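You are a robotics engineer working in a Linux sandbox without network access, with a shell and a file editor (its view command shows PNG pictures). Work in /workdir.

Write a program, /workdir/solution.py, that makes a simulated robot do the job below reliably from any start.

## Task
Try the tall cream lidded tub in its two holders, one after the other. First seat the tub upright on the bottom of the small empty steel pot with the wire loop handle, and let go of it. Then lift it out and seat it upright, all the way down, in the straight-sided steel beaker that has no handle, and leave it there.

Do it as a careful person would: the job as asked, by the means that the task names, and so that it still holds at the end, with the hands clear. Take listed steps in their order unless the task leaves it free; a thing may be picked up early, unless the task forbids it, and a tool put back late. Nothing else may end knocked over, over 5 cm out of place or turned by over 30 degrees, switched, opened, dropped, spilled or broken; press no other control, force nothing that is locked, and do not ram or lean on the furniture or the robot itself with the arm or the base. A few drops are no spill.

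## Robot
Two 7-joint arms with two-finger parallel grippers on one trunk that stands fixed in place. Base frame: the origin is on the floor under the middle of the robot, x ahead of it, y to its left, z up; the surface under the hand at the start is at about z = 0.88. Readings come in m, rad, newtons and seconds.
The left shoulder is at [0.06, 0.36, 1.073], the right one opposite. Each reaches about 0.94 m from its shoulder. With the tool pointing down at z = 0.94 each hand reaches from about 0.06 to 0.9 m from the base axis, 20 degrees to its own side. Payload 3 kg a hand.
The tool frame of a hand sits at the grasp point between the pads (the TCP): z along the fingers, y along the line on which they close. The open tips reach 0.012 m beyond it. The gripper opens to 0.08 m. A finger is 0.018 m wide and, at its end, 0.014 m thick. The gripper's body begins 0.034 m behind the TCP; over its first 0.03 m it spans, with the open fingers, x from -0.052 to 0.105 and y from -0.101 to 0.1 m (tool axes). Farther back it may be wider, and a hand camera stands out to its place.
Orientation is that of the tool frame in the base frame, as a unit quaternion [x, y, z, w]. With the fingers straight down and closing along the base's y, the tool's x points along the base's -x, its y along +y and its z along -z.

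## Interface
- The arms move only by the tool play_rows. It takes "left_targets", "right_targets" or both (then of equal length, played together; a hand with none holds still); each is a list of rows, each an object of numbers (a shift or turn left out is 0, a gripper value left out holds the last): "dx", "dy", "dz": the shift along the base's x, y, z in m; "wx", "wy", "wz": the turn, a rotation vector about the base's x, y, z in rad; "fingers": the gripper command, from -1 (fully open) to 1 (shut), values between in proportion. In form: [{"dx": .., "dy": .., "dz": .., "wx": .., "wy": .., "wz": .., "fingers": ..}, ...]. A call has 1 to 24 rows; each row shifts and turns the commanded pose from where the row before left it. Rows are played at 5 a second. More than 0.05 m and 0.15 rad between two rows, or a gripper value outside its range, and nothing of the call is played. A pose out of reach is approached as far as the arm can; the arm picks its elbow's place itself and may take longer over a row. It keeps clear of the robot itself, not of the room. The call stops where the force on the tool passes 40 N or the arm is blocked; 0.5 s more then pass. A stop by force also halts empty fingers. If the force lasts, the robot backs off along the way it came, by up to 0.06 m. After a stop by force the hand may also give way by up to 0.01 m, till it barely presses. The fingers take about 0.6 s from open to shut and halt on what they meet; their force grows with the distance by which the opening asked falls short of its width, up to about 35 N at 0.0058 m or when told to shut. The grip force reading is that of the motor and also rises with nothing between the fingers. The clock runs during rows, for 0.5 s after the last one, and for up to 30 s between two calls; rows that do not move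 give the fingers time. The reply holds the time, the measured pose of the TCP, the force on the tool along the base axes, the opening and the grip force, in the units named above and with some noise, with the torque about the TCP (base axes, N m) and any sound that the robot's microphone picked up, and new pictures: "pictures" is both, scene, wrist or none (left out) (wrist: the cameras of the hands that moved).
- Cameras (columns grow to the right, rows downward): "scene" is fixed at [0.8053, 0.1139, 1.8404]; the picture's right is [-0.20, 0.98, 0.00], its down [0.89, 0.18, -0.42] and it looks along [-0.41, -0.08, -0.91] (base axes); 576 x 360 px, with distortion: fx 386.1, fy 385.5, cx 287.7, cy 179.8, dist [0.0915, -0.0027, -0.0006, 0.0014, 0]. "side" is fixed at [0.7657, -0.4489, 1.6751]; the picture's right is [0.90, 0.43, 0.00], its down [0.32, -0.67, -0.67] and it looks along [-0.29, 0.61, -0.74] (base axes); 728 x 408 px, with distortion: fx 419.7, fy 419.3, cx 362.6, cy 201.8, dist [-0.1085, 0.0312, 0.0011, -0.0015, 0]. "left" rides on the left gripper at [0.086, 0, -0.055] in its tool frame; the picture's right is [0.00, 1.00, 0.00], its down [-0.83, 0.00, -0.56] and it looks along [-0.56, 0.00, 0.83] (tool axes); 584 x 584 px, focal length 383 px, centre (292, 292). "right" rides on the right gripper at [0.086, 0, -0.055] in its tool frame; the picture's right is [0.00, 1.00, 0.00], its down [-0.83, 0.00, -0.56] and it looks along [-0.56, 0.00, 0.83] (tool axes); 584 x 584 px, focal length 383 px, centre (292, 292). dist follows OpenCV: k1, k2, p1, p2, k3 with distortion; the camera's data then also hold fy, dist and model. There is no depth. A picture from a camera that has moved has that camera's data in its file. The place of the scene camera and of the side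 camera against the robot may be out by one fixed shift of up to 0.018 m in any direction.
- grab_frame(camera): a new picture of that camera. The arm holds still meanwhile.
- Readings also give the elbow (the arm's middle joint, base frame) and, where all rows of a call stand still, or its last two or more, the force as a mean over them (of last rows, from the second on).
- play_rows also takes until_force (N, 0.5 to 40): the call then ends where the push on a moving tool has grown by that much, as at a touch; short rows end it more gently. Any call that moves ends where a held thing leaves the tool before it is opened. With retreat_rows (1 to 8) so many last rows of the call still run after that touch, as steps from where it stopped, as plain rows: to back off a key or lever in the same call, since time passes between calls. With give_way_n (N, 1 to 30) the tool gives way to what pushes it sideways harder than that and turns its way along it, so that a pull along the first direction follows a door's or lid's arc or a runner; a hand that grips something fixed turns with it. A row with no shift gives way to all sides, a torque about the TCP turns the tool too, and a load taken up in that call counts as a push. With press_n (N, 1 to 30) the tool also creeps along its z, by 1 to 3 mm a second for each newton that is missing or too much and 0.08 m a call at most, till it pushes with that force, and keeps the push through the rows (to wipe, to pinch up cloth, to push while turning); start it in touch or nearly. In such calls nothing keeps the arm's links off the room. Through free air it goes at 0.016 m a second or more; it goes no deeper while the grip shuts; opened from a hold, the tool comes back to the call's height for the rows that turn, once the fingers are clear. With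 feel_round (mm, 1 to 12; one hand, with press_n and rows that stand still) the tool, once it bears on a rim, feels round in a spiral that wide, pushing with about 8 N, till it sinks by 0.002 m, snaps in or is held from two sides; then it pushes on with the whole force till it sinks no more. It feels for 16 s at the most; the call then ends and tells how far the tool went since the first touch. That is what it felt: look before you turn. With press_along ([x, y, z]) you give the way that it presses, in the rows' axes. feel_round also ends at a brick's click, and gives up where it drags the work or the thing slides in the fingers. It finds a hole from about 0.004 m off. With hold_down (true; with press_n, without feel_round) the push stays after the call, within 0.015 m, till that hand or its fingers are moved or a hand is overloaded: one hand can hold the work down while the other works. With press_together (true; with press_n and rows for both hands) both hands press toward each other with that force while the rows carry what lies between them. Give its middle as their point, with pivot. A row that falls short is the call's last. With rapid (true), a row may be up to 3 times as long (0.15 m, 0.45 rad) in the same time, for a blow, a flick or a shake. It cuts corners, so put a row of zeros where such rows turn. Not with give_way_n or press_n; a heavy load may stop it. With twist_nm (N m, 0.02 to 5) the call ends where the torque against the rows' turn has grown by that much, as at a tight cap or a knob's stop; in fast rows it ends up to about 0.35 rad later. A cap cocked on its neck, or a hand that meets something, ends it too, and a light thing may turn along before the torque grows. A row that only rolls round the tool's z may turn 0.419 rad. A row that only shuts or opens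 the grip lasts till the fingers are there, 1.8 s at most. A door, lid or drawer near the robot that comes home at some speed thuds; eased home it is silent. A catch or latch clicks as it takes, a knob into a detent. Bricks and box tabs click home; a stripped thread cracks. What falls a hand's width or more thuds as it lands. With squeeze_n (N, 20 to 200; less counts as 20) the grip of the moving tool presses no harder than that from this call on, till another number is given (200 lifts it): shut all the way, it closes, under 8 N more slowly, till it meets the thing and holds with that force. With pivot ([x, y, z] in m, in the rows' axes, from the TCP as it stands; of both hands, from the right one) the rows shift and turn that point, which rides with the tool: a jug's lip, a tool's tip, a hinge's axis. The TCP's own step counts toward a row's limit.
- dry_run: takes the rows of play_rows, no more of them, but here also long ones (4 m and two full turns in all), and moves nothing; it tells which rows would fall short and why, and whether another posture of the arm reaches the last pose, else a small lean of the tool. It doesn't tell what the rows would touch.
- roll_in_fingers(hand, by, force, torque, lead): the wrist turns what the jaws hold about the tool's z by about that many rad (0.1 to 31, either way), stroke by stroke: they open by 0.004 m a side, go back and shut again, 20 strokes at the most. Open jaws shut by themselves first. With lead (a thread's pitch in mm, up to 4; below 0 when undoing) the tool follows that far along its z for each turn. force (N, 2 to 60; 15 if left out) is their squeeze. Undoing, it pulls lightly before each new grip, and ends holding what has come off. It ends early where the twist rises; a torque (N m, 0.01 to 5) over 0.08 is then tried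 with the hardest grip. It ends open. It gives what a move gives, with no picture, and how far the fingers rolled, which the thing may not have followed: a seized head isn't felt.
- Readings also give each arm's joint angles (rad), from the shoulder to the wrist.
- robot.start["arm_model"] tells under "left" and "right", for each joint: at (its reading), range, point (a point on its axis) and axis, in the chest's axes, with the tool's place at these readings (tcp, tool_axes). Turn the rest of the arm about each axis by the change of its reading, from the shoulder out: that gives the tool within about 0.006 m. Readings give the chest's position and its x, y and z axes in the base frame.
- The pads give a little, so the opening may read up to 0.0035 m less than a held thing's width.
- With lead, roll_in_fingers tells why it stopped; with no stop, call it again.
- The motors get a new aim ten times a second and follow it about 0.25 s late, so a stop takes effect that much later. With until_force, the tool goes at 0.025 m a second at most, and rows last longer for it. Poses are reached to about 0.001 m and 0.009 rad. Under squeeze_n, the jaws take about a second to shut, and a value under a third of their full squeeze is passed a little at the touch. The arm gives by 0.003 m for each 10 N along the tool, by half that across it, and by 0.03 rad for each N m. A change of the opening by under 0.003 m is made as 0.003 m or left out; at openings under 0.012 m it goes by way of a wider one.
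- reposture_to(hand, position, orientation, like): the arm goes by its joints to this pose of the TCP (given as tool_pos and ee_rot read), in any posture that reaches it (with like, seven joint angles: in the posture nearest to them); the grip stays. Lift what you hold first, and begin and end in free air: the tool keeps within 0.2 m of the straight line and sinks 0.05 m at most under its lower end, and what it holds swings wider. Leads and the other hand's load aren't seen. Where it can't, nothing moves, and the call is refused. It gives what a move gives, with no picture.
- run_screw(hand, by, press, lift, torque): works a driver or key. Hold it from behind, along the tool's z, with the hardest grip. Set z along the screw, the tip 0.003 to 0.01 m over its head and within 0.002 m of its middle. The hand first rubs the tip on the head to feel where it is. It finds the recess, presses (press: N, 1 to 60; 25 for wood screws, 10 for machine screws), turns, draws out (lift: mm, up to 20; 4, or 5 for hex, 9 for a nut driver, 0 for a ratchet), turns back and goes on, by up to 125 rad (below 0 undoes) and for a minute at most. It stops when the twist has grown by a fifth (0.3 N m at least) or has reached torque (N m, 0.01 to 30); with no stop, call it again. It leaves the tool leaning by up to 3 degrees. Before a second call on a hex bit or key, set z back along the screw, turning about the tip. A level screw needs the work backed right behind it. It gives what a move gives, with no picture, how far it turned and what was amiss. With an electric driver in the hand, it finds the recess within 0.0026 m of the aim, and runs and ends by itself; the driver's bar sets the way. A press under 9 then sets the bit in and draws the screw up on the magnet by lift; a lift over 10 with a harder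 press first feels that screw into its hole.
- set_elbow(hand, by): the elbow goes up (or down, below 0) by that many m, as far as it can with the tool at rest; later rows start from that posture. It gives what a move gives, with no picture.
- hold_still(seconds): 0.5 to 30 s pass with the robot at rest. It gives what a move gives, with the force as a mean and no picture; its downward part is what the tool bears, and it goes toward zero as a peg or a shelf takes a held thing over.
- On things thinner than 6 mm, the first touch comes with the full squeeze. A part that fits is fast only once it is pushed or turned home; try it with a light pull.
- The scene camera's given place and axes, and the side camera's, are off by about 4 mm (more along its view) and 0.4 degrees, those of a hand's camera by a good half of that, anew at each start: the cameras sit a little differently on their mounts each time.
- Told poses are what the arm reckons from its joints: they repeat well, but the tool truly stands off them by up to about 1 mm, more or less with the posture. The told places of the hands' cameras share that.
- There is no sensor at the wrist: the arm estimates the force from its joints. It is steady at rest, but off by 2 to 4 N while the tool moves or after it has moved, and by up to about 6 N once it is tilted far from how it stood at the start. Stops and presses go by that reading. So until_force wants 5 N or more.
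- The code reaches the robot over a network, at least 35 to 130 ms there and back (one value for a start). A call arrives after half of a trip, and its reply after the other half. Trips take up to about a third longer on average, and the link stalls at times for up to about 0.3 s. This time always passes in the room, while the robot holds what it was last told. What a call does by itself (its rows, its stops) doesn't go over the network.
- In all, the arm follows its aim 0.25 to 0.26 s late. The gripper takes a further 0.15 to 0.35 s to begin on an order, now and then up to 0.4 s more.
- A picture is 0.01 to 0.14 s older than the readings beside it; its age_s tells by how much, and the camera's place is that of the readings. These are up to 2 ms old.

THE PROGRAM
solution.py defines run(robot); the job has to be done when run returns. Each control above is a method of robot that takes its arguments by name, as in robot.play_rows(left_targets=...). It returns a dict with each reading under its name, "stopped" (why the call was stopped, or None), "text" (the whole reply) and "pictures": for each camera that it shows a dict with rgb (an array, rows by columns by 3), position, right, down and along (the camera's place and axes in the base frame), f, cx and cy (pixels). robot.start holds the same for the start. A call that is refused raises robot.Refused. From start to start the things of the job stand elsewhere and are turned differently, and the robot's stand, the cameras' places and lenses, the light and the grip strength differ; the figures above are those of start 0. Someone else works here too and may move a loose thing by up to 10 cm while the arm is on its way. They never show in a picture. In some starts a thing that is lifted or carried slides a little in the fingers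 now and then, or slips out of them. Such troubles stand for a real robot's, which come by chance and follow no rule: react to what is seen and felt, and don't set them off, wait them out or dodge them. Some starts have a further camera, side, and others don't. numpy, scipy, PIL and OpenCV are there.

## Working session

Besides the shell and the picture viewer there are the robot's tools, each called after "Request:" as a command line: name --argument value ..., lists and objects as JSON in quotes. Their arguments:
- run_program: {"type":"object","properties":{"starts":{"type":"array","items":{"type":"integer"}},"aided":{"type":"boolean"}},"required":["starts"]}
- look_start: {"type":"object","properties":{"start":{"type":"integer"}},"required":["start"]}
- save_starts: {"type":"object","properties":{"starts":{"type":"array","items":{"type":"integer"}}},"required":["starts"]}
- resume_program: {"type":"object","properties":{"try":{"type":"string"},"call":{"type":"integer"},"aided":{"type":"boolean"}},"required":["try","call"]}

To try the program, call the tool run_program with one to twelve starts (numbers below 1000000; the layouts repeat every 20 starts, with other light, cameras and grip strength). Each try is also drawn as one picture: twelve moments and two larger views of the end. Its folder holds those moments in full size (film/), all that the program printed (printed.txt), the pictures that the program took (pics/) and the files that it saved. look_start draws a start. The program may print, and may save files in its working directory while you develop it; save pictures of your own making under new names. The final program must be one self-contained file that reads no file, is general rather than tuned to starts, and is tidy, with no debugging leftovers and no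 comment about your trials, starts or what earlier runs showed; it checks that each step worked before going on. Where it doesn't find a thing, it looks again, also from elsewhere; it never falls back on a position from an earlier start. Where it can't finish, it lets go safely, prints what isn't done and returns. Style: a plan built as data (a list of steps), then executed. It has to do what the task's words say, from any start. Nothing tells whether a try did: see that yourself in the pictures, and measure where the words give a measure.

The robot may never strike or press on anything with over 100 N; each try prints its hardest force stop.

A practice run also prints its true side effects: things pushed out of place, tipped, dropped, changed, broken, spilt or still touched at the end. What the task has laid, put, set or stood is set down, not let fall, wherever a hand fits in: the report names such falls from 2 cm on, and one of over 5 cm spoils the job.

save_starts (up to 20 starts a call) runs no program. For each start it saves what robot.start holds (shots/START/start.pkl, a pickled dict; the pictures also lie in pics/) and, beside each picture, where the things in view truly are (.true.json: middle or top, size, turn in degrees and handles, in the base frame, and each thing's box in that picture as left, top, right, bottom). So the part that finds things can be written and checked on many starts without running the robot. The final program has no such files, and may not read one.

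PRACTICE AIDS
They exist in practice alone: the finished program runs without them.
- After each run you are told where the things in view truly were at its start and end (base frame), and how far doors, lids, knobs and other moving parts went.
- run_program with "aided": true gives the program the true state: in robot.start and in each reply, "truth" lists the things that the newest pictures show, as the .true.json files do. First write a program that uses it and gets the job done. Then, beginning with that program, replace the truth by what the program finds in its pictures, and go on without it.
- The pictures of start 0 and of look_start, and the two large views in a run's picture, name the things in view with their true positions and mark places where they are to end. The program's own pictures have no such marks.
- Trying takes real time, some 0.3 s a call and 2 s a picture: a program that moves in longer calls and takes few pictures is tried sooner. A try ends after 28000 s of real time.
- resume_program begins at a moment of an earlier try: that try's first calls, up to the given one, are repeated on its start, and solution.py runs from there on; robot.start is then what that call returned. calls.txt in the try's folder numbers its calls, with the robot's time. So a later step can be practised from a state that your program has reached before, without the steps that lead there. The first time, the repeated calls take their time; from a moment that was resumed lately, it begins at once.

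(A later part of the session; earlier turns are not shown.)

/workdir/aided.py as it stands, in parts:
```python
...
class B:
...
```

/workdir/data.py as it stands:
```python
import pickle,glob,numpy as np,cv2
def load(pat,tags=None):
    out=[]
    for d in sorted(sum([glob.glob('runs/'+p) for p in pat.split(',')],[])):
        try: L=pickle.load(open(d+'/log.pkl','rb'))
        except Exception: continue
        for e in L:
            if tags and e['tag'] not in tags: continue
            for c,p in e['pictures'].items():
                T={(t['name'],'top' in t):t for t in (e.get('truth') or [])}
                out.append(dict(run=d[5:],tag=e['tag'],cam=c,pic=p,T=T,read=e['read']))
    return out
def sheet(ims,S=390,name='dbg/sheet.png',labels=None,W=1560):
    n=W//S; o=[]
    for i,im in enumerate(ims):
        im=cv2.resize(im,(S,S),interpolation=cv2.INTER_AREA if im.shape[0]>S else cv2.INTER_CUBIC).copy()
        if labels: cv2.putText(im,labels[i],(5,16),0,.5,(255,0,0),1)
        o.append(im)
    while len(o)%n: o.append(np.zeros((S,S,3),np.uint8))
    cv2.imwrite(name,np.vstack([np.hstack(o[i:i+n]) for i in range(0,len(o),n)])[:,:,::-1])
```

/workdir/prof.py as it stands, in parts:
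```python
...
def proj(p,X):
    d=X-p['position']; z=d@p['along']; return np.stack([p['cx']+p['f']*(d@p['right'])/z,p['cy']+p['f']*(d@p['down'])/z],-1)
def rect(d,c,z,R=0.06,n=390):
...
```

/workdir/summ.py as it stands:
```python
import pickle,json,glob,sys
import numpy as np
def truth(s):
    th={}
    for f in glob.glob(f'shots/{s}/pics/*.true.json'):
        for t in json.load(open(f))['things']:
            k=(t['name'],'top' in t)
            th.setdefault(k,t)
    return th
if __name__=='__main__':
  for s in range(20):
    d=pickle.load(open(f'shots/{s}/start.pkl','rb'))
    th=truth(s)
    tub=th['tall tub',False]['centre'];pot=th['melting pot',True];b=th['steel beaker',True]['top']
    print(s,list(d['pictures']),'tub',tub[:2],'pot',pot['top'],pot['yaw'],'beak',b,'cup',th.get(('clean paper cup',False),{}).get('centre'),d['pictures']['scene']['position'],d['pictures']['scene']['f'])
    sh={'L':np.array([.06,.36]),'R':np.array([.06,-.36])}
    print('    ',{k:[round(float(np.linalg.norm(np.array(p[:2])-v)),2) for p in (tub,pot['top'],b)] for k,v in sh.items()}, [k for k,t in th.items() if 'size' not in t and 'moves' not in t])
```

View /workdir/dbg/sheet.png

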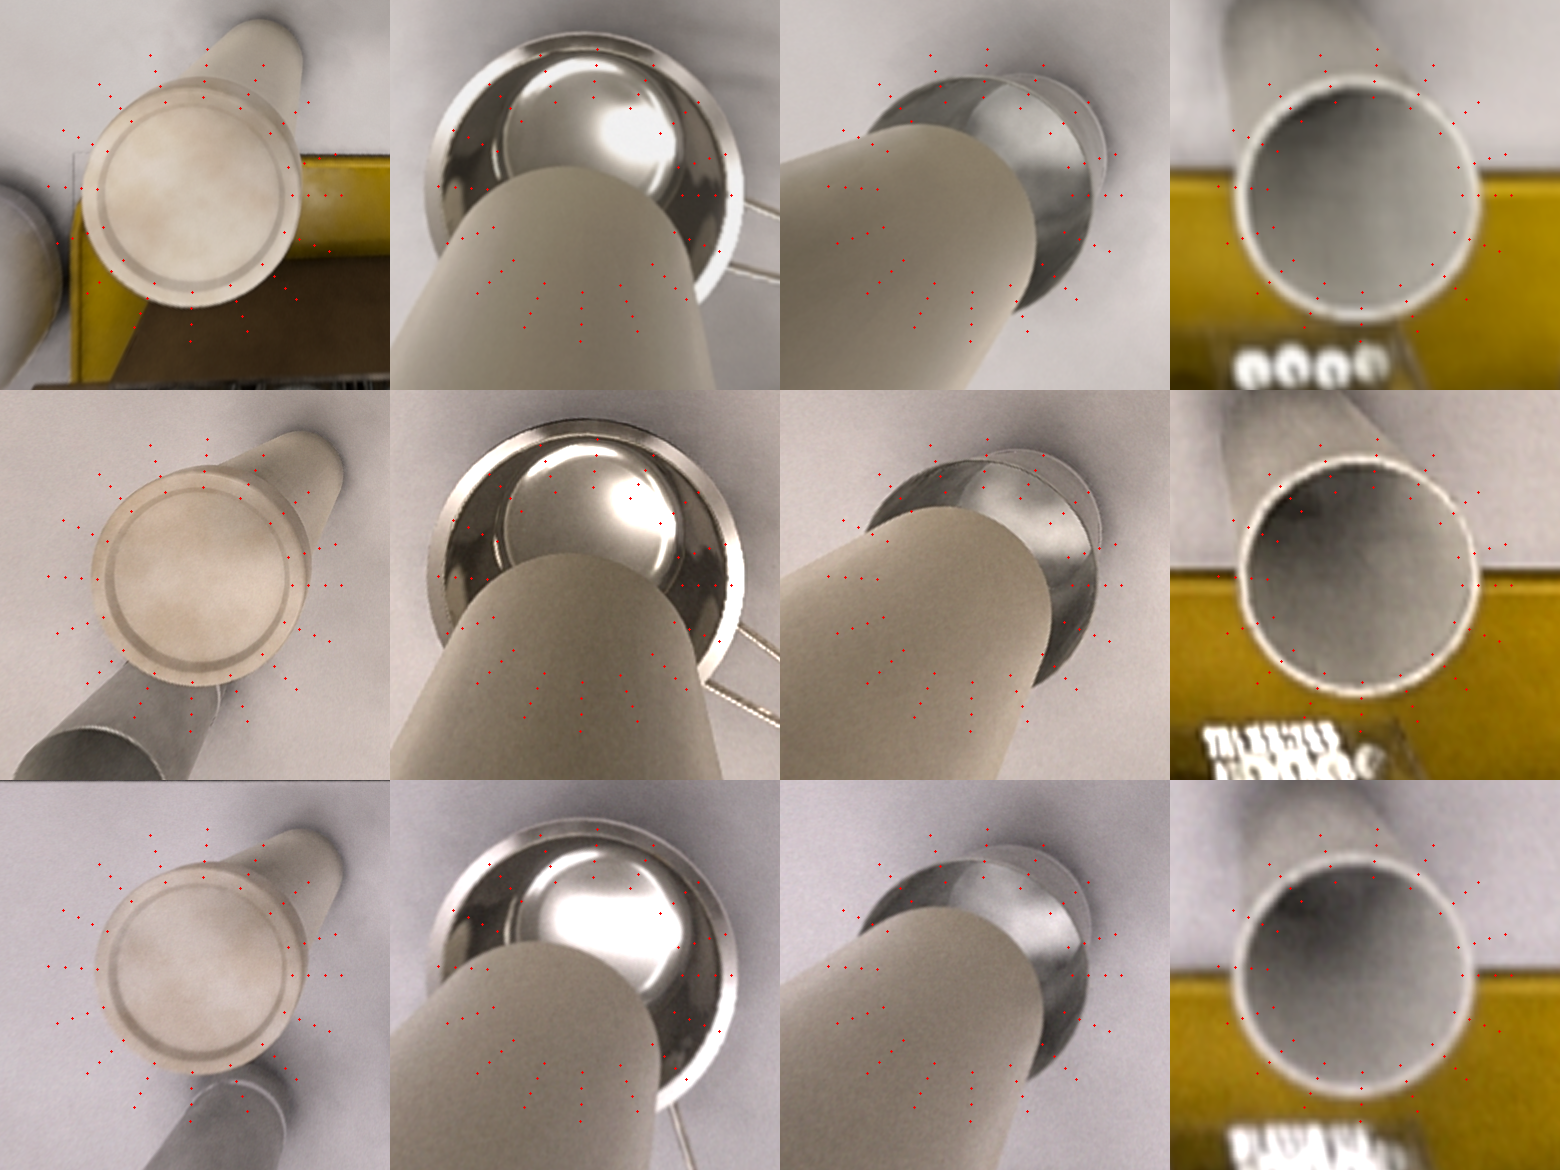

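```bash
cd /workdir; cat > vis.py <<'E'
from dataclasses import dataclass

import cv2
import numpy as np
from scipy.spatial.transform import Rotation as Rot

TABLE_Z = 0.88
UP = np.array([0.0, 0.0, 1.0])


@dataclass(frozen=True)
class Shape:
    """A round thing. Depths run down its axis from the middle of its top."""
    name: str
    height: float
    rings: tuple    # (radius, depth, part that shows: "top", "near" or "far")
    wall: tuple     # (radius, depth) at the upper and at the lower end of its side


TUB = Shape("tub", 0.126,
            ((0.0333, 0.0, "top"), (0.028, 0.0, "top"), (0.028, 0.003, "far"),
             (0.0333, 0.010, "near"), (0.029, 0.126, "near")),
            ((0.0308, 0.010), (0.029, 0.126)))
POT = Shape("pot", 0.057, ((0.0485, 0.0, "top"), (0.0435, 0.0, "top")), ())
BEAKER = Shape("beaker", 0.074, ((0.0372, 0.0, "top"), (0.035, 0.057, "near")),
               ((0.0372, 0.0), (0.035, 0.057)))


def unit(v):
    return v / (np.linalg.norm(v, axis=-1, keepdims=True) + 1e-12)


def blur(image, sigma):
    return cv2.GaussianBlur(image, (0, 0), sigma)


def sample(image, pixels):
    """The image's values at an array of (column, row) places."""
    flat = pixels.reshape(-1, pixels.shape[-2], 2).astype(np.float32)
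    values = cv2.remap(image, flat, None, cv2.INTER_LINEAR, borderMode=cv2.BORDER_REPLICATE)
    return values.reshape(pixels.shape[:-1] + image.shape[2:])


def edge_field(colour):
    """Edge strength times (cos, sin) of twice the edge's direction; soft shading counts little."""
    gx = cv2.Sobel(colour, cv2.CV_32F, 1, 0) / 8
    gy = cv2.Sobel(colour, cv2.CV_32F, 0, 1) / 8
    xx, yy, xy = (gx * gx).sum(2), (gy * gy).sum(2), (gx * gy).sum(2)
    energy = xx + yy
    scale = energy + blur(energy, 3.0) + 8.0
    return np.dstack([xx - yy, 2 * xy]) * (1.4 / scale[..., None])


class View:
    """One picture of a hand's camera."""

    def __init__(self, picture, shift=0.0):
        self.eye = np.asarray(picture["position"], float) + shift
        self.axes = np.array([picture["right"], picture["down"], picture["along"]], float)
        self.focal = picture["f"]
        self.centre = np.array([picture["cx"], picture["cy"]]) - 0.5
        rgb = picture["rgb"].astype(np.float32) + 12
        self.size = np.array(rgb.shape[1::-1])
        red, green, blue = np.log(blur(rgb, 1.3)).transpose(2, 0, 1)
        light = np.log(blur(rgb.mean(2), 0.8))
        self.colour = np.dstack([light, red - blue, green - (red + blue) / 2])
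        bright = light > np.median(light)
        steps = np.abs(cv2.Sobel(self.colour, cv2.CV_32F, 1, 0) / 8)[bright]
        self.noise = np.maximum(1.5 * np.median(steps, axis=0), [0.003, 0.001, 0.001]).astype(np.float32)
        self.edges = edge_field(self.colour / self.noise)

    def project(self, points):
        local = (points - self.eye) @ self.axes.T
        return self.centre + self.focal * local[..., :2] / np.maximum(local[..., 2:], 1e-3)

    def shows(self, pixels):
        return np.all((pixels > 2) & (pixels < self.size - 3), axis=-1)

    def edge_along(self, pixels, normals):
        """How well the picture has an edge across these normals at these pixels, up to about 1."""
        field = sample(self.edges, pixels)
        nx, ny = normals[..., 0], normals[..., 1]
        return (field[..., 0] * (nx * nx - ny * ny) + field[..., 1] * 2 * nx * ny) * self.shows(pixels)


@dataclass
class Placed:
    """A shape with the middle of its top and its axis (foot to top), in the base frame."""
    shape: Shape
    top: np.ndarray
    axis: np.ndarray
    support: float = 0.0

    @property
    def foot(self):
        return self.top - self.shape.height * self.axis

    @property
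    def tilt(self):
        return np.arccos(np.clip(self.axis[2], -1, 1))

    def frame(self, eye):
        """Unit vectors across the axis, toward the eye and sideways, and the eye's distance from it."""
        off = eye - self.top
        off = off - (off @ self.axis) * self.axis
        toward = unit(off + 1e-9)
        return toward, np.cross(self.axis, toward), np.linalg.norm(off)

    def hides(self, eye, points, margin=0.0):
        """Which of the points lie behind this thing's outer wall, seen from the eye."""
        (lid, _, _), (wide, upper), (narrow, lower) = self.shape.rings[0], *self.shape.wall
        rays = eye + np.linspace(0.2, 1, 200)[:, None, None] * (points - eye) - self.top
        depth = -rays @ self.axis
        off = np.linalg.norm(rays + depth[..., None] * self.axis, axis=-1)
        radius = np.where(depth < upper, lid, np.interp(depth, (upper, lower), (wide, narrow)))
        return np.any((off < radius + margin) & (depth > -margin) & (depth < lower + margin), axis=0)

    def outline(self, eye):
        """Points on the edges that the eye sees, and the edges' directions there."""
        toward, side, distance = self.frame(eye)
        eye_depth = (self.top - eye) @ self.axis
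        turn = np.linspace(-np.pi, np.pi, 72, endpoint=False)
        out = np.cos(turn)[:, None] * toward + np.sin(turn)[:, None] * side
        points, tangents, ids = [], [], []
        for i,(radius, depth, part) in enumerate(self.shape.rings):
            near = distance * np.cos(turn) > radius
            keep = {"top": near | (eye_depth < 0), "far": (distance * np.cos(turn) < 0) & (eye_depth < 0),
                    "near": near}[part]
            ring = self.top - depth * self.axis + radius * out
            if part == "near" and self.shape.wall:
                keep = keep & ~self.hides(eye, ring, -0.0005)
            points.append(ring[keep])
            tangents.append(np.cross(self.axis, out[keep])); ids.append(np.full(keep.sum(),i))
        if self.shape.wall and distance > 1.1 * self.shape.wall[0][0]:
            radius, depth = np.linspace(*self.shape.wall, 26)[1:-1].T
            for sign in (1, -1):
                cos = (radius / distance)[:, None]
                line = (self.top - depth[:, None] * self.axis
                        + radius[:, None] * (cos * toward + sign * np.sqrt(1 - cos ** 2) * side))
                keep = ~self.hides(eye, line, -0.0005)
                points.append(line[keep])
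                tangents.append(np.tile(unit(line[-1] - line[0]), (keep.sum(), 1))); ids.append(np.full(keep.sum(),9))
        self.ids=np.concatenate(ids)
        return np.concatenate(points), np.concatenate(tangents)


def image_normals(view, points, tangents):
    along = unit(view.project(points + 1e-4 * tangents) - view.project(points))
    return np.stack([-along[..., 1], along[..., 0]], axis=-1)


def seen_outline(view, thing, blocker):
    points, tangents = thing.outline(view.eye)
    keep = view.shows(view.project(points))
    if blocker is not None:
        keep &= ~blocker.hides(view.eye, points, 0.001)
    thing.ids=thing.ids[keep]
    return points[keep], tangents[keep]


def nearest_edges(view, pixels, normals, reach):
    """For each pixel the offset along its normal to the best edge near by, and that edge's strength."""
    offsets = np.arange(-reach - 1, reach + 1.01, 0.25)
    strength = view.edge_along(pixels[:, None] + offsets[:, None] * normals[:, None], normals[:, None])
    peak = (strength >= np.roll(strength, 1, 1)) & (strength >= np.roll(strength, -1, 1))
    peak[:, [0, -1]] = False
    best = np.argmax(np.where(peak, strength, 0) * np.exp(-0.5 * (offsets / reach) ** 2), axis=1)
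    rows = np.arange(len(pixels))
    return offsets[best], np.maximum(strength * peak, 0)[rows, best]


def fit(view, thing, free, blocker=None):
    """Pulls the outline onto the picture's edges. free: which of x, y, z and three turns may change."""
    thing = Placed(thing.shape, thing.top.copy(), thing.axis.copy())
    free = list(free)
    for reach in (4, 3, 2, 2, 1.5, 1.5):
        points, tangents = seen_outline(view, thing, blocker)
        if len(points) < 20:
            return thing
        pixels, normals = view.project(points), image_normals(view, points, tangents)
        offset, strength = nearest_edges(view, pixels, normals, reach)
        moves = [np.broadcast_to(e, points.shape) for e in np.eye(3)]
        moves += [np.cross(e, points - thing.top) * 10 for e in np.eye(3)]
        slope = np.stack([((view.project(points + 1e-4 * moves[i]) - pixels) * normals).sum(1) / 1e-4
                          for i in free], axis=1)
        step = np.zeros(6)
        for _ in range(4):
            weight = strength ** 2 / (1 + ((offset - slope @ step[free]) / (0.4 * reach)) ** 2)
            normal = slope.T @ (slope * weight[:, None]) + 1e4 * np.eye(len(free))
            step[free] = np.linalg.solve(normal, slope.T @ (weight * offset))
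        thing.top += step[:3]
        thing.axis = Rot.from_rotvec(10 * step[3:]).apply(thing.axis)
    thing.support = float(np.mean(np.minimum(strength, 0.8) * (np.abs(offset) <= 1.25))) / 0.8
    thing.n=len(points)
    return thing


def best_of(view, thing, moves, blocker=None):
    """The best of many small rigid moves of a thing; a move is a shift and a turn about its top."""
    points, tangents = seen_outline(view, thing, blocker)
    if len(points) < 20:
        return thing
    normals = image_normals(view, points, tangents)
    moved = points + moves[:, None, :3] + np.cross(moves[:, None, 3:], points - thing.top)
    best = moves[np.argmax(view.edge_along(view.project(moved), normals).mean(1))]
    return Placed(thing.shape, thing.top + best[:3], Rot.from_rotvec(best[3:]).apply(thing.axis))


def grid(*ranges):
    return np.stack(np.meshgrid(*ranges, indexing="ij"), axis=-1).reshape(-1, len(ranges))
E
cat > geo.py <<'E'
from data import *
from vis import *
import vis,sys,collections
def true(d,shape):
    T=d['T']
    if shape.name=='tub':
        t=T['tall tub',False]; return np.r_[t['centre'][:2],t['centre'][2]+.065]
    t=T[{'pot':'melting pot','beaker':'steel beaker'}[shape.name],True]['top']; return np.r_[t[:2],TABLE_Z+shape.height]
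def draw(v,d,things,blocker=None,k=2):
    im=cv2.resize(d['pic']['rgb'],None,fx=k,fy=k,interpolation=cv2.INTER_CUBIC)
    for t in things:
        P,_=seen_outline(v,t,blocker if t.shape.name!='tub' else None)
        for u in v.project(P): cv2.circle(im,tuple(int(a) for a in (u+.5)*k),1,(255,0,0),-1)
    return im
if __name__=='__main__':
  g=np.arange(-.006,.0061,.001)
  M=grid(g,g,g[::2],[0],[0],[0])
  res=collections.defaultdict(list)
  for d in load('006*,007*',['tubnear','tubfar','in_pot','in_beaker','over_pot','over_beaker','survey']):
    v=View(d['pic']); R=Rot.from_quat(d['read'][d['cam']+'_ee_rot'])
    jobs=[(TUB,None)]
    if d['tag'].startswith('over'): jobs.append((POT if 'pot' in d['tag'] else BEAKER,1))
    if d['tag']=='survey': jobs=[(s,None) for s in (TUB,POT,BEAKER)]
    for s,b in jobs:
        t0=Placed(s,true(d,s),UP)
        u=v.project(t0.top)
        if np.any(u<50) or np.any(u>[534,600]): continue
        bl=tub if b else None
        t=fit(v,best_of(v,t0,M,bl),(0,1,2),bl)
        if s is TUB: tub=t
        P,Tn=seen_outline(v,t,bl); px=v.project(P); n=image_normals(v,P,Tn); off,st=nearest_edges(v,px,n,2.5)
        out=P-t.top; out[:,2]=0; out=unit(out); gain=((v.project(P+1e-4*out)-px)*n).sum(1)/1e-4
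        for i in set(t.ids):
            m=(t.ids==i)&(st>.3)
            if m.sum()>5: res[s.name,d['tag'],i].append((np.median(off[m]/gain[m])*1000,st[t.ids==i].mean()))
        e=R.inv().apply(t.top-t0.top)*1000
        res[s.name,d['tag'],'err'].append(np.r_[e,t.support])
        if d['tag']=='tubnear' and len(sys.argv)>1: print(d['run'],d['cam'],e.round(1),round(t.support,2),v.noise.round(4))
  for k in sorted(res,key=str):
    a=np.array(res[k]); print(k,len(a),a.mean(0).round(2),a.std(0).round(2),a.min(0)[-1].round(2))
E
python3 geo.py
```

```text
('beaker', 'over_beaker', 'err') 18 [-0.76  0.43 -0.94  0.71] [2.23 1.66 2.31 0.06] 0.6
('beaker', 'over_beaker', np.int64(0)) 18 [0.08 1.  ] [0.07 0.02] 0.95
('beaker', 'over_beaker', np.int64(1)) 18 [-0.88  0.93] [0.11 0.03] 0.88
('beaker', 'over_beaker', np.int64(9)) 18 [-0.07  0.85] [0.14 0.05] 0.77
('beaker', 'survey', 'err') 25 [-2.61  0.35  3.13  0.81] [2.75 2.65 3.23 0.05] 0.72
('beaker', 'survey', np.int64(0)) 25 [0.08 1.01] [0.13 0.04] 0.92
('beaker', 'survey', np.int64(1)) 25 [-0.39  0.79] [0.45 0.1 ] 0.57
('beaker', 'survey', np.int64(9)) 25 [-0.58  0.79] [0.52 0.09] 0.65
('pot', 'over_pot', 'err') 18 [ 1.8   0.67 -1.95  0.94] [2.14 1.65 2.2  0.06] 0.76
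('pot', 'over_pot', np.int64(0)) 18 [0.09 0.98] [0.08 0.03] 0.93
('pot', 'over_pot', np.int64(1)) 18 [-0.06  1.01] [0.08 0.03] 0.93
('pot', 'survey', 'err') 21 [ 6.85 -1.03 -9.26  0.8 ] [5.31 6.23 5.47 0.13] 0.54
('pot', 'survey', np.int64(0)) 21 [0.54 0.74] [0.28 0.05] 0.64
('pot', 'survey', np.int64(1)) 21 [-0.3  0.9] [0.28 0.09] 0.67
('tub', 'in_beaker', 'err') 18 [ 0.03  0.61 -0.37  0.66] [2.2  1.77 2.31 0.03] 0.61
('tub', 'in_beaker', np.int64(0)) 18 [0.08 0.91] [0.1  0.02] 0.87
('tub', 'in_beaker', np.int64(1)) 18 [0.44 0.85] [0.16 0.05] 0.74
('tub', 'in_beaker', np.int64(2)) 18 [-0.17  0.92] [0.12 0.04] 0.84
('tub', 'in_beaker', np.int64(3)) 18 [0.   0.78] [0.14 0.06] 0.67
('tub', 'in_beaker', np.int64(4)) 18 [0.09 0.3 ] [0.78 0.05] 0.21
('tub', 'in_beaker', np.int64(9)) 18 [-0.32  0.98] [0.2  0.03] 0.91
('tub', 'in_pot', 'err') 18 [-0.4   0.26  0.41  0.68] [2.59 1.73 2.54 0.03] 0.63
('tub', 'in_pot', np.int64(0)) 18 [0.26 0.87] [0.13 0.05] 0.7
('tub', 'in_pot', np.int64(1)) 18 [0.42 0.81] [0.19 0.05] 0.73
('tub', 'in_pot', np.int64(2)) 18 [-0.2   0.87] [0.14 0.08] 0.72
('tub', 'in_pot', np.int64(3)) 18 [0.36 0.71] [0.25 0.05] 0.61
('tub', 'in_pot', np.int64(4)) 18 [-0.46  0.99] [0.29 0.05] 0.9
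('tub', 'in_pot', np.int64(9)) 18 [-0.12  0.99] [0.17 0.04] 0.92
('tub', 'over_beaker', 'err') 18 [-1.56  0.31  1.47  0.55] [2.2  1.62 2.32 0.05] 0.47
('tub', 'over_beaker', np.int64(0)) 18 [-0.   0.6] [0.12 0.14] 0.3
('tub', 'over_beaker', np.int64(1)) 18 [0.07 0.46] [0.19 0.14] 0.28
('tub', 'over_beaker', np.int64(2)) 8 [0.08 0.58] [0.57 0.26] 0.27
('tub', 'over_beaker', np.int64(3)) 18 [0.01 0.56] [0.17 0.18] 0.19
('tub', 'over_beaker', np.int64(4)) 18 [0.07 1.02] [0.15 0.02] 0.98
('tub', 'over_beaker', np.int64(9)) 18 [-0.06  0.91] [0.08 0.05] 0.8
('tub', 'over_pot', 'err') 18 [-1.97  0.2   1.87  0.52] [2.28 1.71 1.88 0.07] 0.28
('tub', 'over_pot', np.int64(0)) 18 [0.01 0.6 ] [0.13 0.13] 0.4
('tub', 'over_pot', np.int64(1)) 18 [0.12 0.47] [0.15 0.14] 0.28
('tub', 'over_pot', np.int64(2)) 9 [-0.03  0.38] [1.03 0.22] 0.19
('tub', 'over_pot', np.int64(3)) 18 [-0.07  0.6 ] [0.24 0.15] 0.3
('tub', 'over_pot', np.int64(4)) 18 [0.06 0.95] [0.06 0.04] 0.88
('tub', 'over_pot', np.int64(9)) 18 [-0.01  0.87] [0.11 0.15] 0.33
('tub', 'survey', 'err') 20 [-1.82  0.09  2.04  0.76] [4.01 2.41 4.69 0.13] 0.4
('tub', 'survey', np.int64(0)) 20 [0.49 0.91] [0.28 0.14] 0.38
('tub', 'survey', np.int64(1)) 20 [0.21 0.57] [1.66 0.18] 0.2
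('tub', 'survey', np.int64(2)) 19 [-0.69  0.66] [0.61 0.17] 0.18
('tub', 'survey', np.int64(3)) 20 [-0.35  0.82] [0.74 0.17] 0.49
('tub', 'survey', np.int64(4)) 20 [-0.4  0.9] [0.38 0.04] 0.83
('tub', 'survey', np.int64(9)) 20 [-0.19  0.85] [0.17 0.05] 0.74
('tub', 'tubfar', 'err') 18 [-0.44  0.5   0.48  0.82] [2.13 1.88 2.49 0.06] 0.69
('tub', 'tubfar', np.int64(0)) 18 [0.31 0.94] [0.14 0.02] 0.9
('tub', 'tubfar', np.int64(1)) 18 [0.56 0.81] [0.34 0.05] 0.7
('tub', 'tubfar', np.int64(2)) 18 [-0.35  0.87] [0.09 0.05] 0.74
('tub', 'tubfar', np.int64(3)) 18 [0.23 0.79] [0.13 0.06] 0.73
('tub', 'tubfar', np.int64(4)) 18 [-0.68  0.88] [0.26 0.03] 0.82
('tub', 'tubfar', np.int64(9)) 18 [-0.37  0.9 ] [0.13 0.02] 0.87
('tub', 'tubnear', 'err') 36 [-0.64  0.27  0.69  0.67] [2.1  1.75 2.3  0.04] 0.57
('tub', 'tubnear', np.int64(0)) 36 [0.13 0.86] [0.14 0.06] 0.71
('tub', 'tubnear', np.int64(1)) 36 [0.46 0.83] [0.19 0.08] 0.6
('tub', 'tubnear', np.int64(2)) 36 [-0.01  0.92] [0.12 0.07] 0.74
('tub', 'tubnear', np.int64(3)) 36 [0.34 0.83] [0.17 0.1 ] 0.58
('tub', 'tubnear', np.int64(4)) 36 [-0.4   0.95] [0.27 0.06] 0.85
('tub', 'tubnear', np.int64(9)) 36 [-0.24  0.96] [0.18 0.05] 0.87
```

```bash
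cd /workdir; cat > geo2.py <<'E'
from geo import *
import scipy.sparse as sp, scipy.sparse.linalg as sl
names='lid rec recb recd lidd foot wallu pot_o pot_i pot_iz bk bkb bkbz bkw'.split()
g0=np.array([.0333,.028,.028,.003,.010,.029,.0308,.0485,.0435,0,.0372,.0345,.057,.0345])
def shapes(g):
    lid,rec,recb,recd,lidd,foot,wallu,po,pi,piz,bk,bkb,bkbz,bkw=g
    return dict(tub=Shape('tub',.126,((lid,0,'top'),(rec,0,'top'),(recb,recd,'far'),(lid,lidd,'near'),(foot,.126,'near')),((wallu,lidd),(foot,.126))),
      pot=Shape('pot',.057,((po,0,'top'),(pi,piz,'top')),()),beaker=Shape('beaker',.074,((bk,0,'top'),(bkb,bkbz,'near')),((bk,0),(bkw,.057))))
D=load('006*,007*',['tubnear','tubfar','in_pot','over_pot','over_beaker'])
for d in D: d['v']=View(d['pic']); del d['v'].colour
g=g0.copy(); gg=np.arange(-.006,.0061,.001); M=grid(gg,gg,gg[::2],[0],[0],[0])
for it in range(3):
    S=shapes(g); H=np.zeros((len(g),len(g))); b=np.zeros(len(g)); runs=collections.defaultdict(list)
    for d in D:
        v=d['v']; R=Rot.from_quat(d['read'][d['cam']+'_ee_rot'])
        if d['T']['tall tub',False]['tilt']>0: continue
        for n in ['tub']+([d['tag'][5:]] if d['tag'].startswith('over') else []):
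            bl=tub if n!='tub' else None
            t0=Placed(S[n],true(d,S[n]),UP); t=fit(v,best_of(v,t0,M,bl),(0,1,2),bl)
            if n=='tub': tub=t
            if t.support<.45: continue
            P,Tn=seen_outline(v,t,bl); px=v.project(P); nn=image_normals(v,P,Tn); off,st=nearest_edges(v,px,nn,2.)
            w=st**2/(1+(off/.8)**2)*.3
            Jp=np.stack([((v.project(P+1e-4*e)-px)*nn).sum(1)/1e-4 for e in np.eye(3)],1)
            out=P-t.top; dep=-out[:,2].copy(); out[:,2]=0; out=unit(out)
            gr=((v.project(P+1e-4*out)-px)*nn).sum(1)/1e-4; gz=-Jp[:,2]; I=t.ids; J=np.zeros((len(P),len(g))); k=names.index
            if n=='tub':
                f=(dep-.01)/.116
                J[:,k('lid')]=gr*((I==0)|(I==3)); J[:,k('rec')]=gr*(I==1); J[:,k('recb')]=gr*(I==2); J[:,k('recd')]=gz*(I==2); J[:,k('lidd')]=gz*(I==3); J[:,k('foot')]=gr*((I==4)+(I==9)*f); J[:,k('wallu')]=gr*(I==9)*(1-f)
            elif n=='pot': J[:,k('pot_o')]=gr*(I==0); J[:,k('pot_i')]=gr*(I==1); J[:,k('pot_iz')]=gz*(I==1)
            else: f=dep/.057; J[:,k('bk')]=gr*((I==0)+(I==9)*(1-f)); J[:,k('bkb')]=gr*(I==1); J[:,k('bkbz')]=gz*(I==1); J[:,k('bkw')]=gr*(I==9)*f
            runs[d['run']].append((Jp,J,w,off,t.top-t0.top,R.as_matrix(),n,d['tag']))
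    errs=collections.defaultdict(list)
    for run,L in runs.items():
        G=len(g); N=G+3+3*len(L); A=np.zeros((N,N)); B=np.zeros(N)
        A[G:G+3,G:G+3]+=np.eye(3)/.0022**2
        c0=np.mean([R.T@e for *_,e,R,n,tag in L],0)
        for i,(Jp,J,w,off,e,R,n,tag) in enumerate(L):
            errs[n,tag].append((R.T@e-c0)*1000)
            F=np.zeros((len(w),N)); F[:,:G]=J; F[:,G+3+3*i:G+6+3*i]=Jp; A+=F.T@(F*w[:,None]); B+=F.T@(w*off)
            F=np.zeros((3,N)); F[:,G+3+3*i:G+6+3*i]=np.eye(3); F[:,G:G+3]=-R; A+=F.T@F/.0005**2; B+=F.T@(-e)/.0005**2
        Ki=np.linalg.inv(A[G:,G:]); H+=A[:G,:G]-A[:G,G:]@Ki@A[G:,:G]; b+=B[:G]-A[:G,G:]@Ki@B[G:]
    g=g+np.linalg.solve(H+np.eye(len(g))/.002**2,b)
    print(dict(zip(names,(g*1000).round(2).tolist())))
for k,a in errs.items(): print(k,np.mean(a,0).round(2),np.std(a,0).round(2))
E
python3 geo2.py
```

```text
{'lid': 33.59, 'rec': 28.26, 'recb': 27.77, 'recd': 2.64, 'lidd': 9.91, 'foot': 29.1, 'wallu': 30.69, 'pot_o': 49.69, 'pot_i': 44.56, 'pot_iz': 1.89, 'bk': 37.62, 'bkb': 34.33, 'bkbz': 57.61, 'bkw': 34.71}
{'lid': 33.73, 'rec': 28.45, 'recb': 27.57, 'recd': 2.35, 'lidd': 9.83, 'foot': 29.1, 'wallu': 30.62, 'pot_o': 49.74, 'pot_i': 44.61, 'pot_iz': 2.44, 'bk': 37.65, 'bkb': 34.23, 'bkbz': 57.71, 'bkw': 34.65}
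{'lid': 33.81, 'rec': 28.66, 'recb': 27.44, 'recd': 2.14, 'lidd': 9.75, 'foot': 29.04, 'wallu': 30.54, 'pot_o': 49.72, 'pot_i': 44.59, 'pot_iz': 2.55, 'bk': 37.62, 'bkb': 34.17, 'bkbz': 57.64, 'bkw': 34.57}
('tub', 'tubfar') [0.01 0.09 0.24] [0.45 0.41 0.38]
('tub', 'tubnear') [ 0.05 -0.09 -0.19] [0.34 0.36 0.32]
('tub', 'over_pot') [-0.61 -0.11  0.04] [0.47 0.34 0.7 ]
('pot', 'over_pot') [0.75 0.38 0.88] [0.2  0.24 0.39]
('tub', 'in_pot') [ 0.55 -0.21 -0.51] [0.5  0.32 0.29]
('tub', 'over_beaker') [-0.51 -0.04  0.09] [0.26 0.37 0.51]
('beaker', 'over_beaker') [-0.3   0.09 -0.24] [0.28 0.25 0.52]
```

Request:
save_starts --starts '[20,21,22,23,24,25,26,27,28,29,30,31,32,33,34,35,36,37,38,39]'

```text
shots/20: start.pkl, pics/000_scene.true.json, pics/000_right.true.json, pics/000_left.true.json, pics/000_side.true.json
shots/21: start.pkl, pics/000_scene.true.json, pics/000_right.true.json, pics/000_left.true.json, pics/000_side.true.json
shots/22: start.pkl, pics/000_scene.true.json, pics/000_right.true.json, pics/000_left.true.json, pics/000_side.true.json
shots/23: start.pkl, pics/000_scene.true.json, pics/000_right.true.json, pics/000_left.true.json, pics/000_side.true.json
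shots/24: start.pkl, pics/000_scene.true.json, pics/000_right.true.json, pics/000_left.true.json, pics/000_side.true.json
shots/25: start.pkl, pics/000_scene.true.json, pics/000_right.true.json, pics/000_left.true.json, pics/000_side.true.json
shots/26: start.pkl, pics/000_scene.true.json, pics/000_right.true.json, pics/000_left.true.json, pics/000_side.true.json
shots/27: start.pkl, pics/000_scene.true.json, pics/000_right.true.json, pics/000_left.true.json, pics/000_side.true.json
shots/28: start.pkl, pics/000_scene.true.json, pics/000_right.true.json, pics/000_left.true.json, pics/000_side.true.json
shots/29: start.pkl, pics/000_scene.true.json, pics/000_right.true.json, pics/000_left.true.json, pics/000_side.true.json
shots/30: start.pkl, pics/000_scene.true.json, pics/000_right.true.json, pics/000_left.true.json, pics/000_side.true.json
shots/31: start.pkl, pics/000_scene.true.json, pics/000_right.true.json, pics/000_left.true.json, pics/000_side.true.json
shots/32: start.pkl, pics/000_scene.true.json, pics/000_right.true.json, pics/000_left.true.json, pics/000_side.true.json
shots/33: start.pkl, pics/000_scene.true.json, pics/000_right.true.json, pics/000_left.true.json, pics/000_side.true.json
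shots/34: start.pkl, pics/000_scene.true.json, pics/000_right.true.json, pics/000_left.true.json, pics/000_side.true.json
shots/35: start.pkl, pics/000_scene.true.json, pics/000_right.true.json, pics/000_left.true.json, pics/000_side.true.json
shots/36: start.pkl, pics/000_scene.true.json, pics/000_right.true.json, pics/000_left.true.json, pics/000_side.true.json
shots/37: start.pkl, pics/000_scene.true.json, pics/000_right.true.json, pics/000_left.true.json, pics/000_side.true.json
shots/38: start.pkl, pics/000_scene.true.json, pics/000_right.true.json, pics/000_left.true.json, pics/000_side.true.json
shots/39: start.pkl, pics/000_scene.true.json, pics/000_right.true.json, pics/000_left.true.json, pics/000_side.true.json
```

```bash
cd /workdir; cat > vis.py <<'E'
from dataclasses import dataclass

import cv2
import numpy as np
from scipy.spatial.transform import Rotation as Rot

TABLE_Z = 0.88
UP = np.array([0.0, 0.0, 1.0])


# ---------------------------------------------------------------- the things

@dataclass(frozen=True)
class Shape:
    """A round thing. Depths run down its axis from the middle of its top."""
    name: str
    height: float
    rings: tuple        # its edges: (radius, depth, the part that shows)
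    wall: tuple = ()    # its side: (radius, depth) at the upper and at the lower end
    seat: float = 0.0   # how far over the table the tub's foot rests in it

    @property
    def radius(self):
        return self.rings[0][0]


TUB = Shape("tub", 0.126,
            rings=((0.0337, 0.0, "top"), (0.0284, 0.0, "top"), (0.0277, 0.0024, "far"),
                   (0.0337, 0.0098, "near"), (0.0291, 0.126, "near")),
            wall=((0.0306, 0.0098), (0.0291, 0.126)))
POT = Shape("pot", 0.057, rings=((0.0497, 0.0, "top"), (0.0446, 0.0024, "top")), seat=0.004)
BEAKER = Shape("beaker", 0.074, rings=((0.0376, 0.0, "top"), (0.0342, 0.0577, "near")),
               wall=((0.0376, 0.0), (0.0346, 0.057)), seat=0.016)


def unit(v):
    return v / (np.linalg.norm(v, axis=-1, keepdims=True) + 1e-12)


def grid(*ranges):
    return np.stack(np.meshgrid(*ranges, indexing="ij"), axis=-1).reshape(-1, len(ranges))


def span(half, step):
    return np.arange(-half, half + step / 2, step)


@dataclass
class Placed:
    """A shape with the middle of its top and its axis (foot to top), in the base frame."""
    shape: Shape
    top: np.ndarray
    axis: np.ndarray
    support: float = 0.0    # the share of its outline that the picture bears out

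    @property
    def foot(self):
        return self.top - self.shape.height * self.axis

    @property
    def tilt(self):
        return np.arccos(np.clip(self.axis[2], -1, 1))

    def spokes(self, eye, count=72):
        """Unit vectors all round the axis, the first of them toward the eye."""
        off = eye - self.top
        toward = unit(off - (off @ self.axis) * self.axis + 1e-9)
        turn = np.linspace(0, 2 * np.pi, count, endpoint=False)[:, None]
        return np.cos(turn) * toward + np.sin(turn) * np.cross(self.axis, toward)

    def hides(self, eye, points, margin):
        """Which points the eye sees only through a slice of this thing, grown by the margin."""
        if not self.shape.wall:
            return np.zeros(len(points), bool)
        slices = np.vstack([(self.shape.radius, 0.0), (self.shape.radius, self.shape.wall[0][1]),
                            np.linspace(*self.shape.wall, 30)])
        radius, depth = slices.T[:, :, None]
        rays = points - eye
        part = ((self.top - eye) @ self.axis - depth) / (rays @ self.axis + 1e-9)
        off = eye + part[..., None] * rays - self.top + depth[..., None] * self.axis
        return np.any((part > 0) & (part < 0.99) & (np.linalg.norm(off, axis=-1) < radius + margin), axis=0)

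    def outline(self, eye):
        """Points on the edges that the eye sees, and the edges' directions there."""
        spokes = self.spokes(eye)
        facing = spokes @ (eye - self.top)
        from_above = (eye - self.top) @ self.axis > 0
        points, tangents = [], []
        for radius, depth, part in self.shape.rings:
            ring = self.top - depth * self.axis + radius * spokes
            if part == "far":
                keep = (facing < 0) & from_above
            elif part == "top" and from_above:
                keep = np.ones(len(ring), bool)
            else:
                keep = (facing > radius) & ~self.hides(eye, ring, -0.0005)
                if part == "top" and radius < self.shape.radius:
                    continue
            points.append(ring[keep])
            tangents.append(np.cross(self.axis, spokes[keep]))
        if self.shape.wall and facing[0] > 1.1 * self.shape.radius:
            radius, depth = np.linspace(*self.shape.wall, 26)[1:-1].T[:, :, None]
            cos = radius / facing[0]
            for side in (1, -1):
                out = cos * spokes[0] + side * np.sqrt(1 - cos ** 2) * np.cross(self.axis, spokes[0])
                line = self.top - depth * self.axis + radius * out
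                keep = ~self.hides(eye, line, -0.0005)
                points.append(line[keep])
                tangents.append(np.tile(unit(line[-1] - line[0]), (keep.sum(), 1)))
        return np.concatenate(points), np.concatenate(tangents)


# ---------------------------------------------------------------- seeing

def blur(image, sigma):
    return cv2.GaussianBlur(image, (0, 0), sigma)


def sample(image, pixels):
    """The image's values at an array of (column, row) places."""
    places = pixels.reshape(-1, pixels.shape[-2], 2).astype(np.float32)
    values = cv2.remap(image, places, None, cv2.INTER_LINEAR, borderMode=cv2.BORDER_REPLICATE)
    return values.reshape(pixels.shape[:-1] + image.shape[2:])


def edge_field(colour):
    """Edge strength times (cos, sin) of twice the edge's direction; soft shading counts little."""
    gx = cv2.Sobel(colour, cv2.CV_32F, 1, 0) / 8
    gy = cv2.Sobel(colour, cv2.CV_32F, 0, 1) / 8
    xx, yy, xy = (gx * gx).sum(2), (gy * gy).sum(2), (gx * gy).sum(2)
    scale = xx + yy + blur(xx + yy, 3.0) + 8.0
    return np.dstack([xx - yy, 2 * xy]) * (1.4 / scale[..., None])


class View:
    """One picture of a hand's camera, as log lightness, warmth and greenness, and its edges."""

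    def __init__(self, picture, shift=0.0):
        self.eye = np.asarray(picture["position"], float) + shift
        self.axes = np.array([picture["right"], picture["down"], picture["along"]], float)
        self.focal = picture["f"]
        self.centre = np.array([picture["cx"], picture["cy"]]) - 0.5
        rgb = picture["rgb"].astype(np.float32) + 12
        self.size = np.array(rgb.shape[1::-1])
        red, green, blue = np.log(blur(rgb, 1.3)).transpose(2, 0, 1)
        light = np.log(blur(rgb.mean(2), 0.8))
        self.colour = np.dstack([light, red - blue, green - (red + blue) / 2])
        steps = np.abs(cv2.Sobel(self.colour, cv2.CV_32F, 1, 0) / 8)[light >= np.median(light)]
        self.grain = np.maximum(1.5 * np.median(steps, axis=0), (0.003, 0.001, 0.001)).astype(np.float32)
        self.edges = edge_field(self.colour / self.grain)
        self.blocker = None     # the tub, where it stands in the way

    def project(self, points):
        local = (points - self.eye) @ self.axes.T
        return self.centre + self.focal * local[..., :2] / np.maximum(local[..., 2:], 1e-3)

    def inside(self, pixels):
        return np.all((pixels > 2) & (pixels < self.size - 3), axis=-1)

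    def shows(self, points):
        seen = self.inside(self.project(points))
        return seen if self.blocker is None else seen & ~self.blocker.hides(self.eye, points, 0.001)

    def edge_across(self, pixels, normals):
        """How clear an edge the picture has across these normals at these pixels, up to about 1."""
        field = sample(self.edges, pixels)
        nx, ny = normals[..., 0], normals[..., 1]
        return (field[..., 0] * (nx * nx - ny * ny) + field[..., 1] * 2 * nx * ny) * self.inside(pixels)

    def outline(self, thing):
        """The thing's outline where it is in view: its points, and its normals in the picture."""
        points, tangents = thing.outline(self.eye)
        keep = self.shows(points)
        along = unit(self.project(points + 1e-4 * tangents) - self.project(points))[keep]
        return points[keep], along[:, ::-1] * (-1, 1)

    def ring_colour(self, thing, radius):
        """The colours along a circle on the thing's top; NaN where it is out of view."""
        points = thing.top + radius * thing.spokes(self.eye)
        return np.where(self.shows(points)[:, None], sample(self.colour, self.project(points)), np.nan)


MIN_POINTS = 20


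def shifted_to_edges(view, thing, shifts):
    """The thing, moved by that one of the shifts which lays its outline best on edges."""
    points, normals = view.outline(thing)
    if len(points) < MIN_POINTS:
        return thing
    score = view.edge_across(view.project(points + shifts[:, None]), normals).mean(1)
    return Placed(thing.shape, thing.top + shifts[np.argmax(score)], thing.axis, score.max())


def nearest_edges(view, pixels, normals, reach):
    """For each pixel the offset along its normal to the best edge near by, and that edge's strength."""
    part = span(1.4, 0.07)
    offsets = reach[:, None] * part
    strength = view.edge_across(pixels[:, None] + offsets[..., None] * normals[:, None], normals[:, None])
    peak = (strength >= np.roll(strength, 1, 1)) & (strength >= np.roll(strength, -1, 1))
    peak[:, [0, -1]] = False
    strength = np.maximum(strength * peak, 0)
    best = np.arange(len(pixels)), np.argmax(strength * np.exp(-part ** 2 / 2), axis=1)
    return offsets[best], strength[best]


def fit(view, thing, free):
    """Pulls the outline onto the edges. free: which of x, y, z and the turns about them may change."""
    thing, free = Placed(thing.shape, thing.top.copy(), thing.axis.copy()), list(free)
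    for wide in (4, 3, 2, 2, 1.5, 1.5):
        points, normals = view.outline(thing)
        if len(points) < MIN_POINTS:
            return thing
        pixels = view.project(points)
        slack = np.hypot(1, 0.0004 * view.focal / ((points - view.eye) @ view.axes[2]))
        offset, strength = nearest_edges(view, pixels, normals, wide * slack)
        moves = list(np.eye(3)) + [10 * np.cross(axis, points - thing.top) for axis in np.eye(3)]
        slope = np.stack([((view.project(points + 1e-4 * moves[i]) - pixels) * normals).sum(1) / 1e-4
                          for i in free], axis=1)
        step = np.zeros(6)
        for _ in range(4):
            miss = (offset - slope @ step[free]) / (0.4 * wide * slack)
            weighed = slope.T * (strength / slack) ** 2 / (1 + miss ** 2)
            step[free] = np.linalg.solve(weighed @ slope + 1e4 * np.eye(len(free)), weighed @ offset)
        thing.top += step[:3]
        thing.axis = Rot.from_rotvec(10 * step[3:]).apply(thing.axis)
    thing.support = np.mean(np.minimum(strength / 0.8, 1) * (np.abs(offset) <= 1.25 * slack))
    return thing


def rim_places(view, shape, top_z, centre, half, count):
    """The places within half (x, y) of the centre where the picture is most like the shape's rim."""
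    pitch, reach = 0.001, shape.radius + 0.004
    xs, ys = centre[0] + span(half[0] + reach, pitch), centre[1] + span(half[1] + reach, pitch)
    pixels = view.project(grid(xs, ys, [top_z])).reshape(len(xs), len(ys), 2)
    edges = edge_field(blur(sample(view.colour, pixels) / view.grain, 0.6)) * view.inside(pixels)[..., None]
    across, down = np.meshgrid(span(reach, pitch), span(reach, pitch))
    ring = sum(np.exp(-0.5 * ((np.hypot(across, down) - radius) / 0.0007) ** 2)
               for radius, _, part in shape.rings if part == "top")
    twice = 2 * np.arctan2(down, across)
    score = sum(cv2.filter2D(edges[..., i], -1, (ring * wave(twice) / ring.sum()).astype(np.float32),
                             borderType=cv2.BORDER_CONSTANT) for i, wave in enumerate((np.cos, np.sin)))
    near = (np.abs(xs - centre[0]) <= half[0])[:, None] & (np.abs(ys - centre[1]) <= half[1])
    rows, columns = np.nonzero((score == cv2.dilate(score, np.ones((9, 9)))) & near & (score > 0.1))
    best = np.argsort(-score[rows, columns])[:count]
    return [np.array([xs[rows[i]], ys[columns[i]], top_z]) for i in best]
E
cat > ev.py <<'E'
from data import *
from vis import *
import sys,json,collections,time,warnings
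warnings.simplefilter('ignore')
from summ import truth
def true(d,shape):
    T=d['T']
    if shape.name=='tub':
        t=T['tall tub',False]; return np.r_[t['centre'][:2],t['centre'][2]+.065]
    t=T[{'pot':'melting pot','beaker':'steel beaker'}[shape.name],True]['top']; return np.r_[t[:2],TABLE_Z+shape.height]
def shots():
    out=[]
    for p in sorted(glob.glob('shots/*')):
        s=p.split('/')[1]; st=pickle.load(open(p+'/start.pkl','rb')); T=truth(s)
        for c in('left','right'): out.append(dict(run='shot'+s,tag='start',cam=c,pic=st['pictures'][c],T=T))
    return out
def draw(v,d,things,k=2):
    im=cv2.resize(d['pic']['rgb'],None,fx=k,fy=k,interpolation=cv2.INTER_CUBIC)
    for t in things:
        for u in v.project(v.outline(t)[0]): cv2.circle(im,tuple(int(a) for a in (u+.5)*k),1,(255,0,0),-1)
    return im
if __name__=='__main__':
  R=[]
  for d in load('006*,007*',['survey','tubfar'])+shots():
    v=View(d['pic'])
    tp=grid(np.arange(.42,.68,.01),np.arange(-.45,.5,.01),[TABLE_Z]); c=sample(v.colour,v.project(tp))[v.shows(tp)]; tab=np.median(c,0) if len(c) else np.zeros(3)
    for s in (TUB,POT,BEAKER):
        tr=true(d,s); cup=d['T'].get(('clean paper cup',False),{}).get('centre',[9,9,9]); got=False
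        for p in rim_places(v,s,TABLE_Z+s.height,(.58,0),(.28,.6),6):
            t=fit(v,Placed(s,p,UP),(0,1))
            rc=lambda r:v.ring_colour(t,r)
            vis=np.mean(np.isfinite(rc(s.radius)[:,0]))
            lab='true' if np.linalg.norm((t.top-tr)[:2])<.012 else 'cup' if np.linalg.norm((t.top-cup)[:2])<.02 else 'other'
            got|=lab=='true'
            inner=np.vstack([rc(f*s.radius) for f in(.3,.5,.7)])-tab
            wall=rc(s.radius*.8)-tab
            ridge=rc(s.radius-.0016)[:,0]-(rc(s.radius-.006)[:,0]+rc(s.radius+.003)[:,0])/2
            R.append((s.name,lab,d['run'],d['tag'],d['cam'],t.top,t.support,vis,*np.nanmedian(inner,0),np.nanmedian(wall[:,0]),np.nanmedian(ridge),np.nanstd(inner[:,0])))
        tt=Placed(s,tr,UP); vis=np.mean(np.isfinite(v.ring_colour(tt,s.radius)[:,0]))
        if not got and vis>.6: print('miss',s.name,d['run'],d['tag'],d['cam'],round(vis,2),v.project(tr).round())
  pickle.dump(R,open('dbg/R.pkl','wb'))
E
cat > ev2.py <<'E'
import pickle,numpy as np
R=pickle.load(open('dbg/R.pkl','rb')); np.set_printoptions(suppress=True,linewidth=200)
print('support vis light warm green wall ridge std')
for n in('tub','pot','beaker'):
  for lab in('true','cup','other'):
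    a=np.array([r[6:] for r in R if r[0]==n and r[1]==lab and r[7]>.6 and (lab=='true' or r[6]>.4)])
    if len(a): print(n,lab,len(a)); print(np.percentile(a,[0,5,50,95,100],axis=0).round(2))
E
time python3 ev.py; python3 ev2.py
```

```text
miss tub 006_start0 survey right 1.0 [481. 400.]
miss pot shot27 start right 0.69 [558. 356.]Traceback (most recent call last):
  File "/workdir/ev.py", line 28, in <module>
    tr=true(d,s); cup=d['T'].get(('clean paper cup',False),{}).get('centre',[9,9,9]); got=False
  File "/workdir/ev.py", line 10, in true
    t=T[{'pot':'melting pot','beaker':'steel beaker'}[shape.name],True]['top']; return np.r_[t[:2],TABLE_Z+shape.height]
      ~^^^^^^^^^^^^^^^^^^^^^^^^^^^^^^^^^^^^^^^^^^^^^^^^^^^^^^^^^^^^^^^^
KeyError: ('steel beaker', True)

real	1m54.107s
user	2m18.785s
sys	0m3.758s
Traceback (most recent call last):
  File "/workdir/ev2.py", line 2, in <module>
    R=pickle.load(open('dbg/R.pkl','rb')); np.set_printoptions(suppress=True,linewidth=200)
                  ~~~~^^^^^^^^^^^^^^^^^^
FileNotFoundError: [Errno 2] No such file or directory: 'dbg/R.pkl'
```

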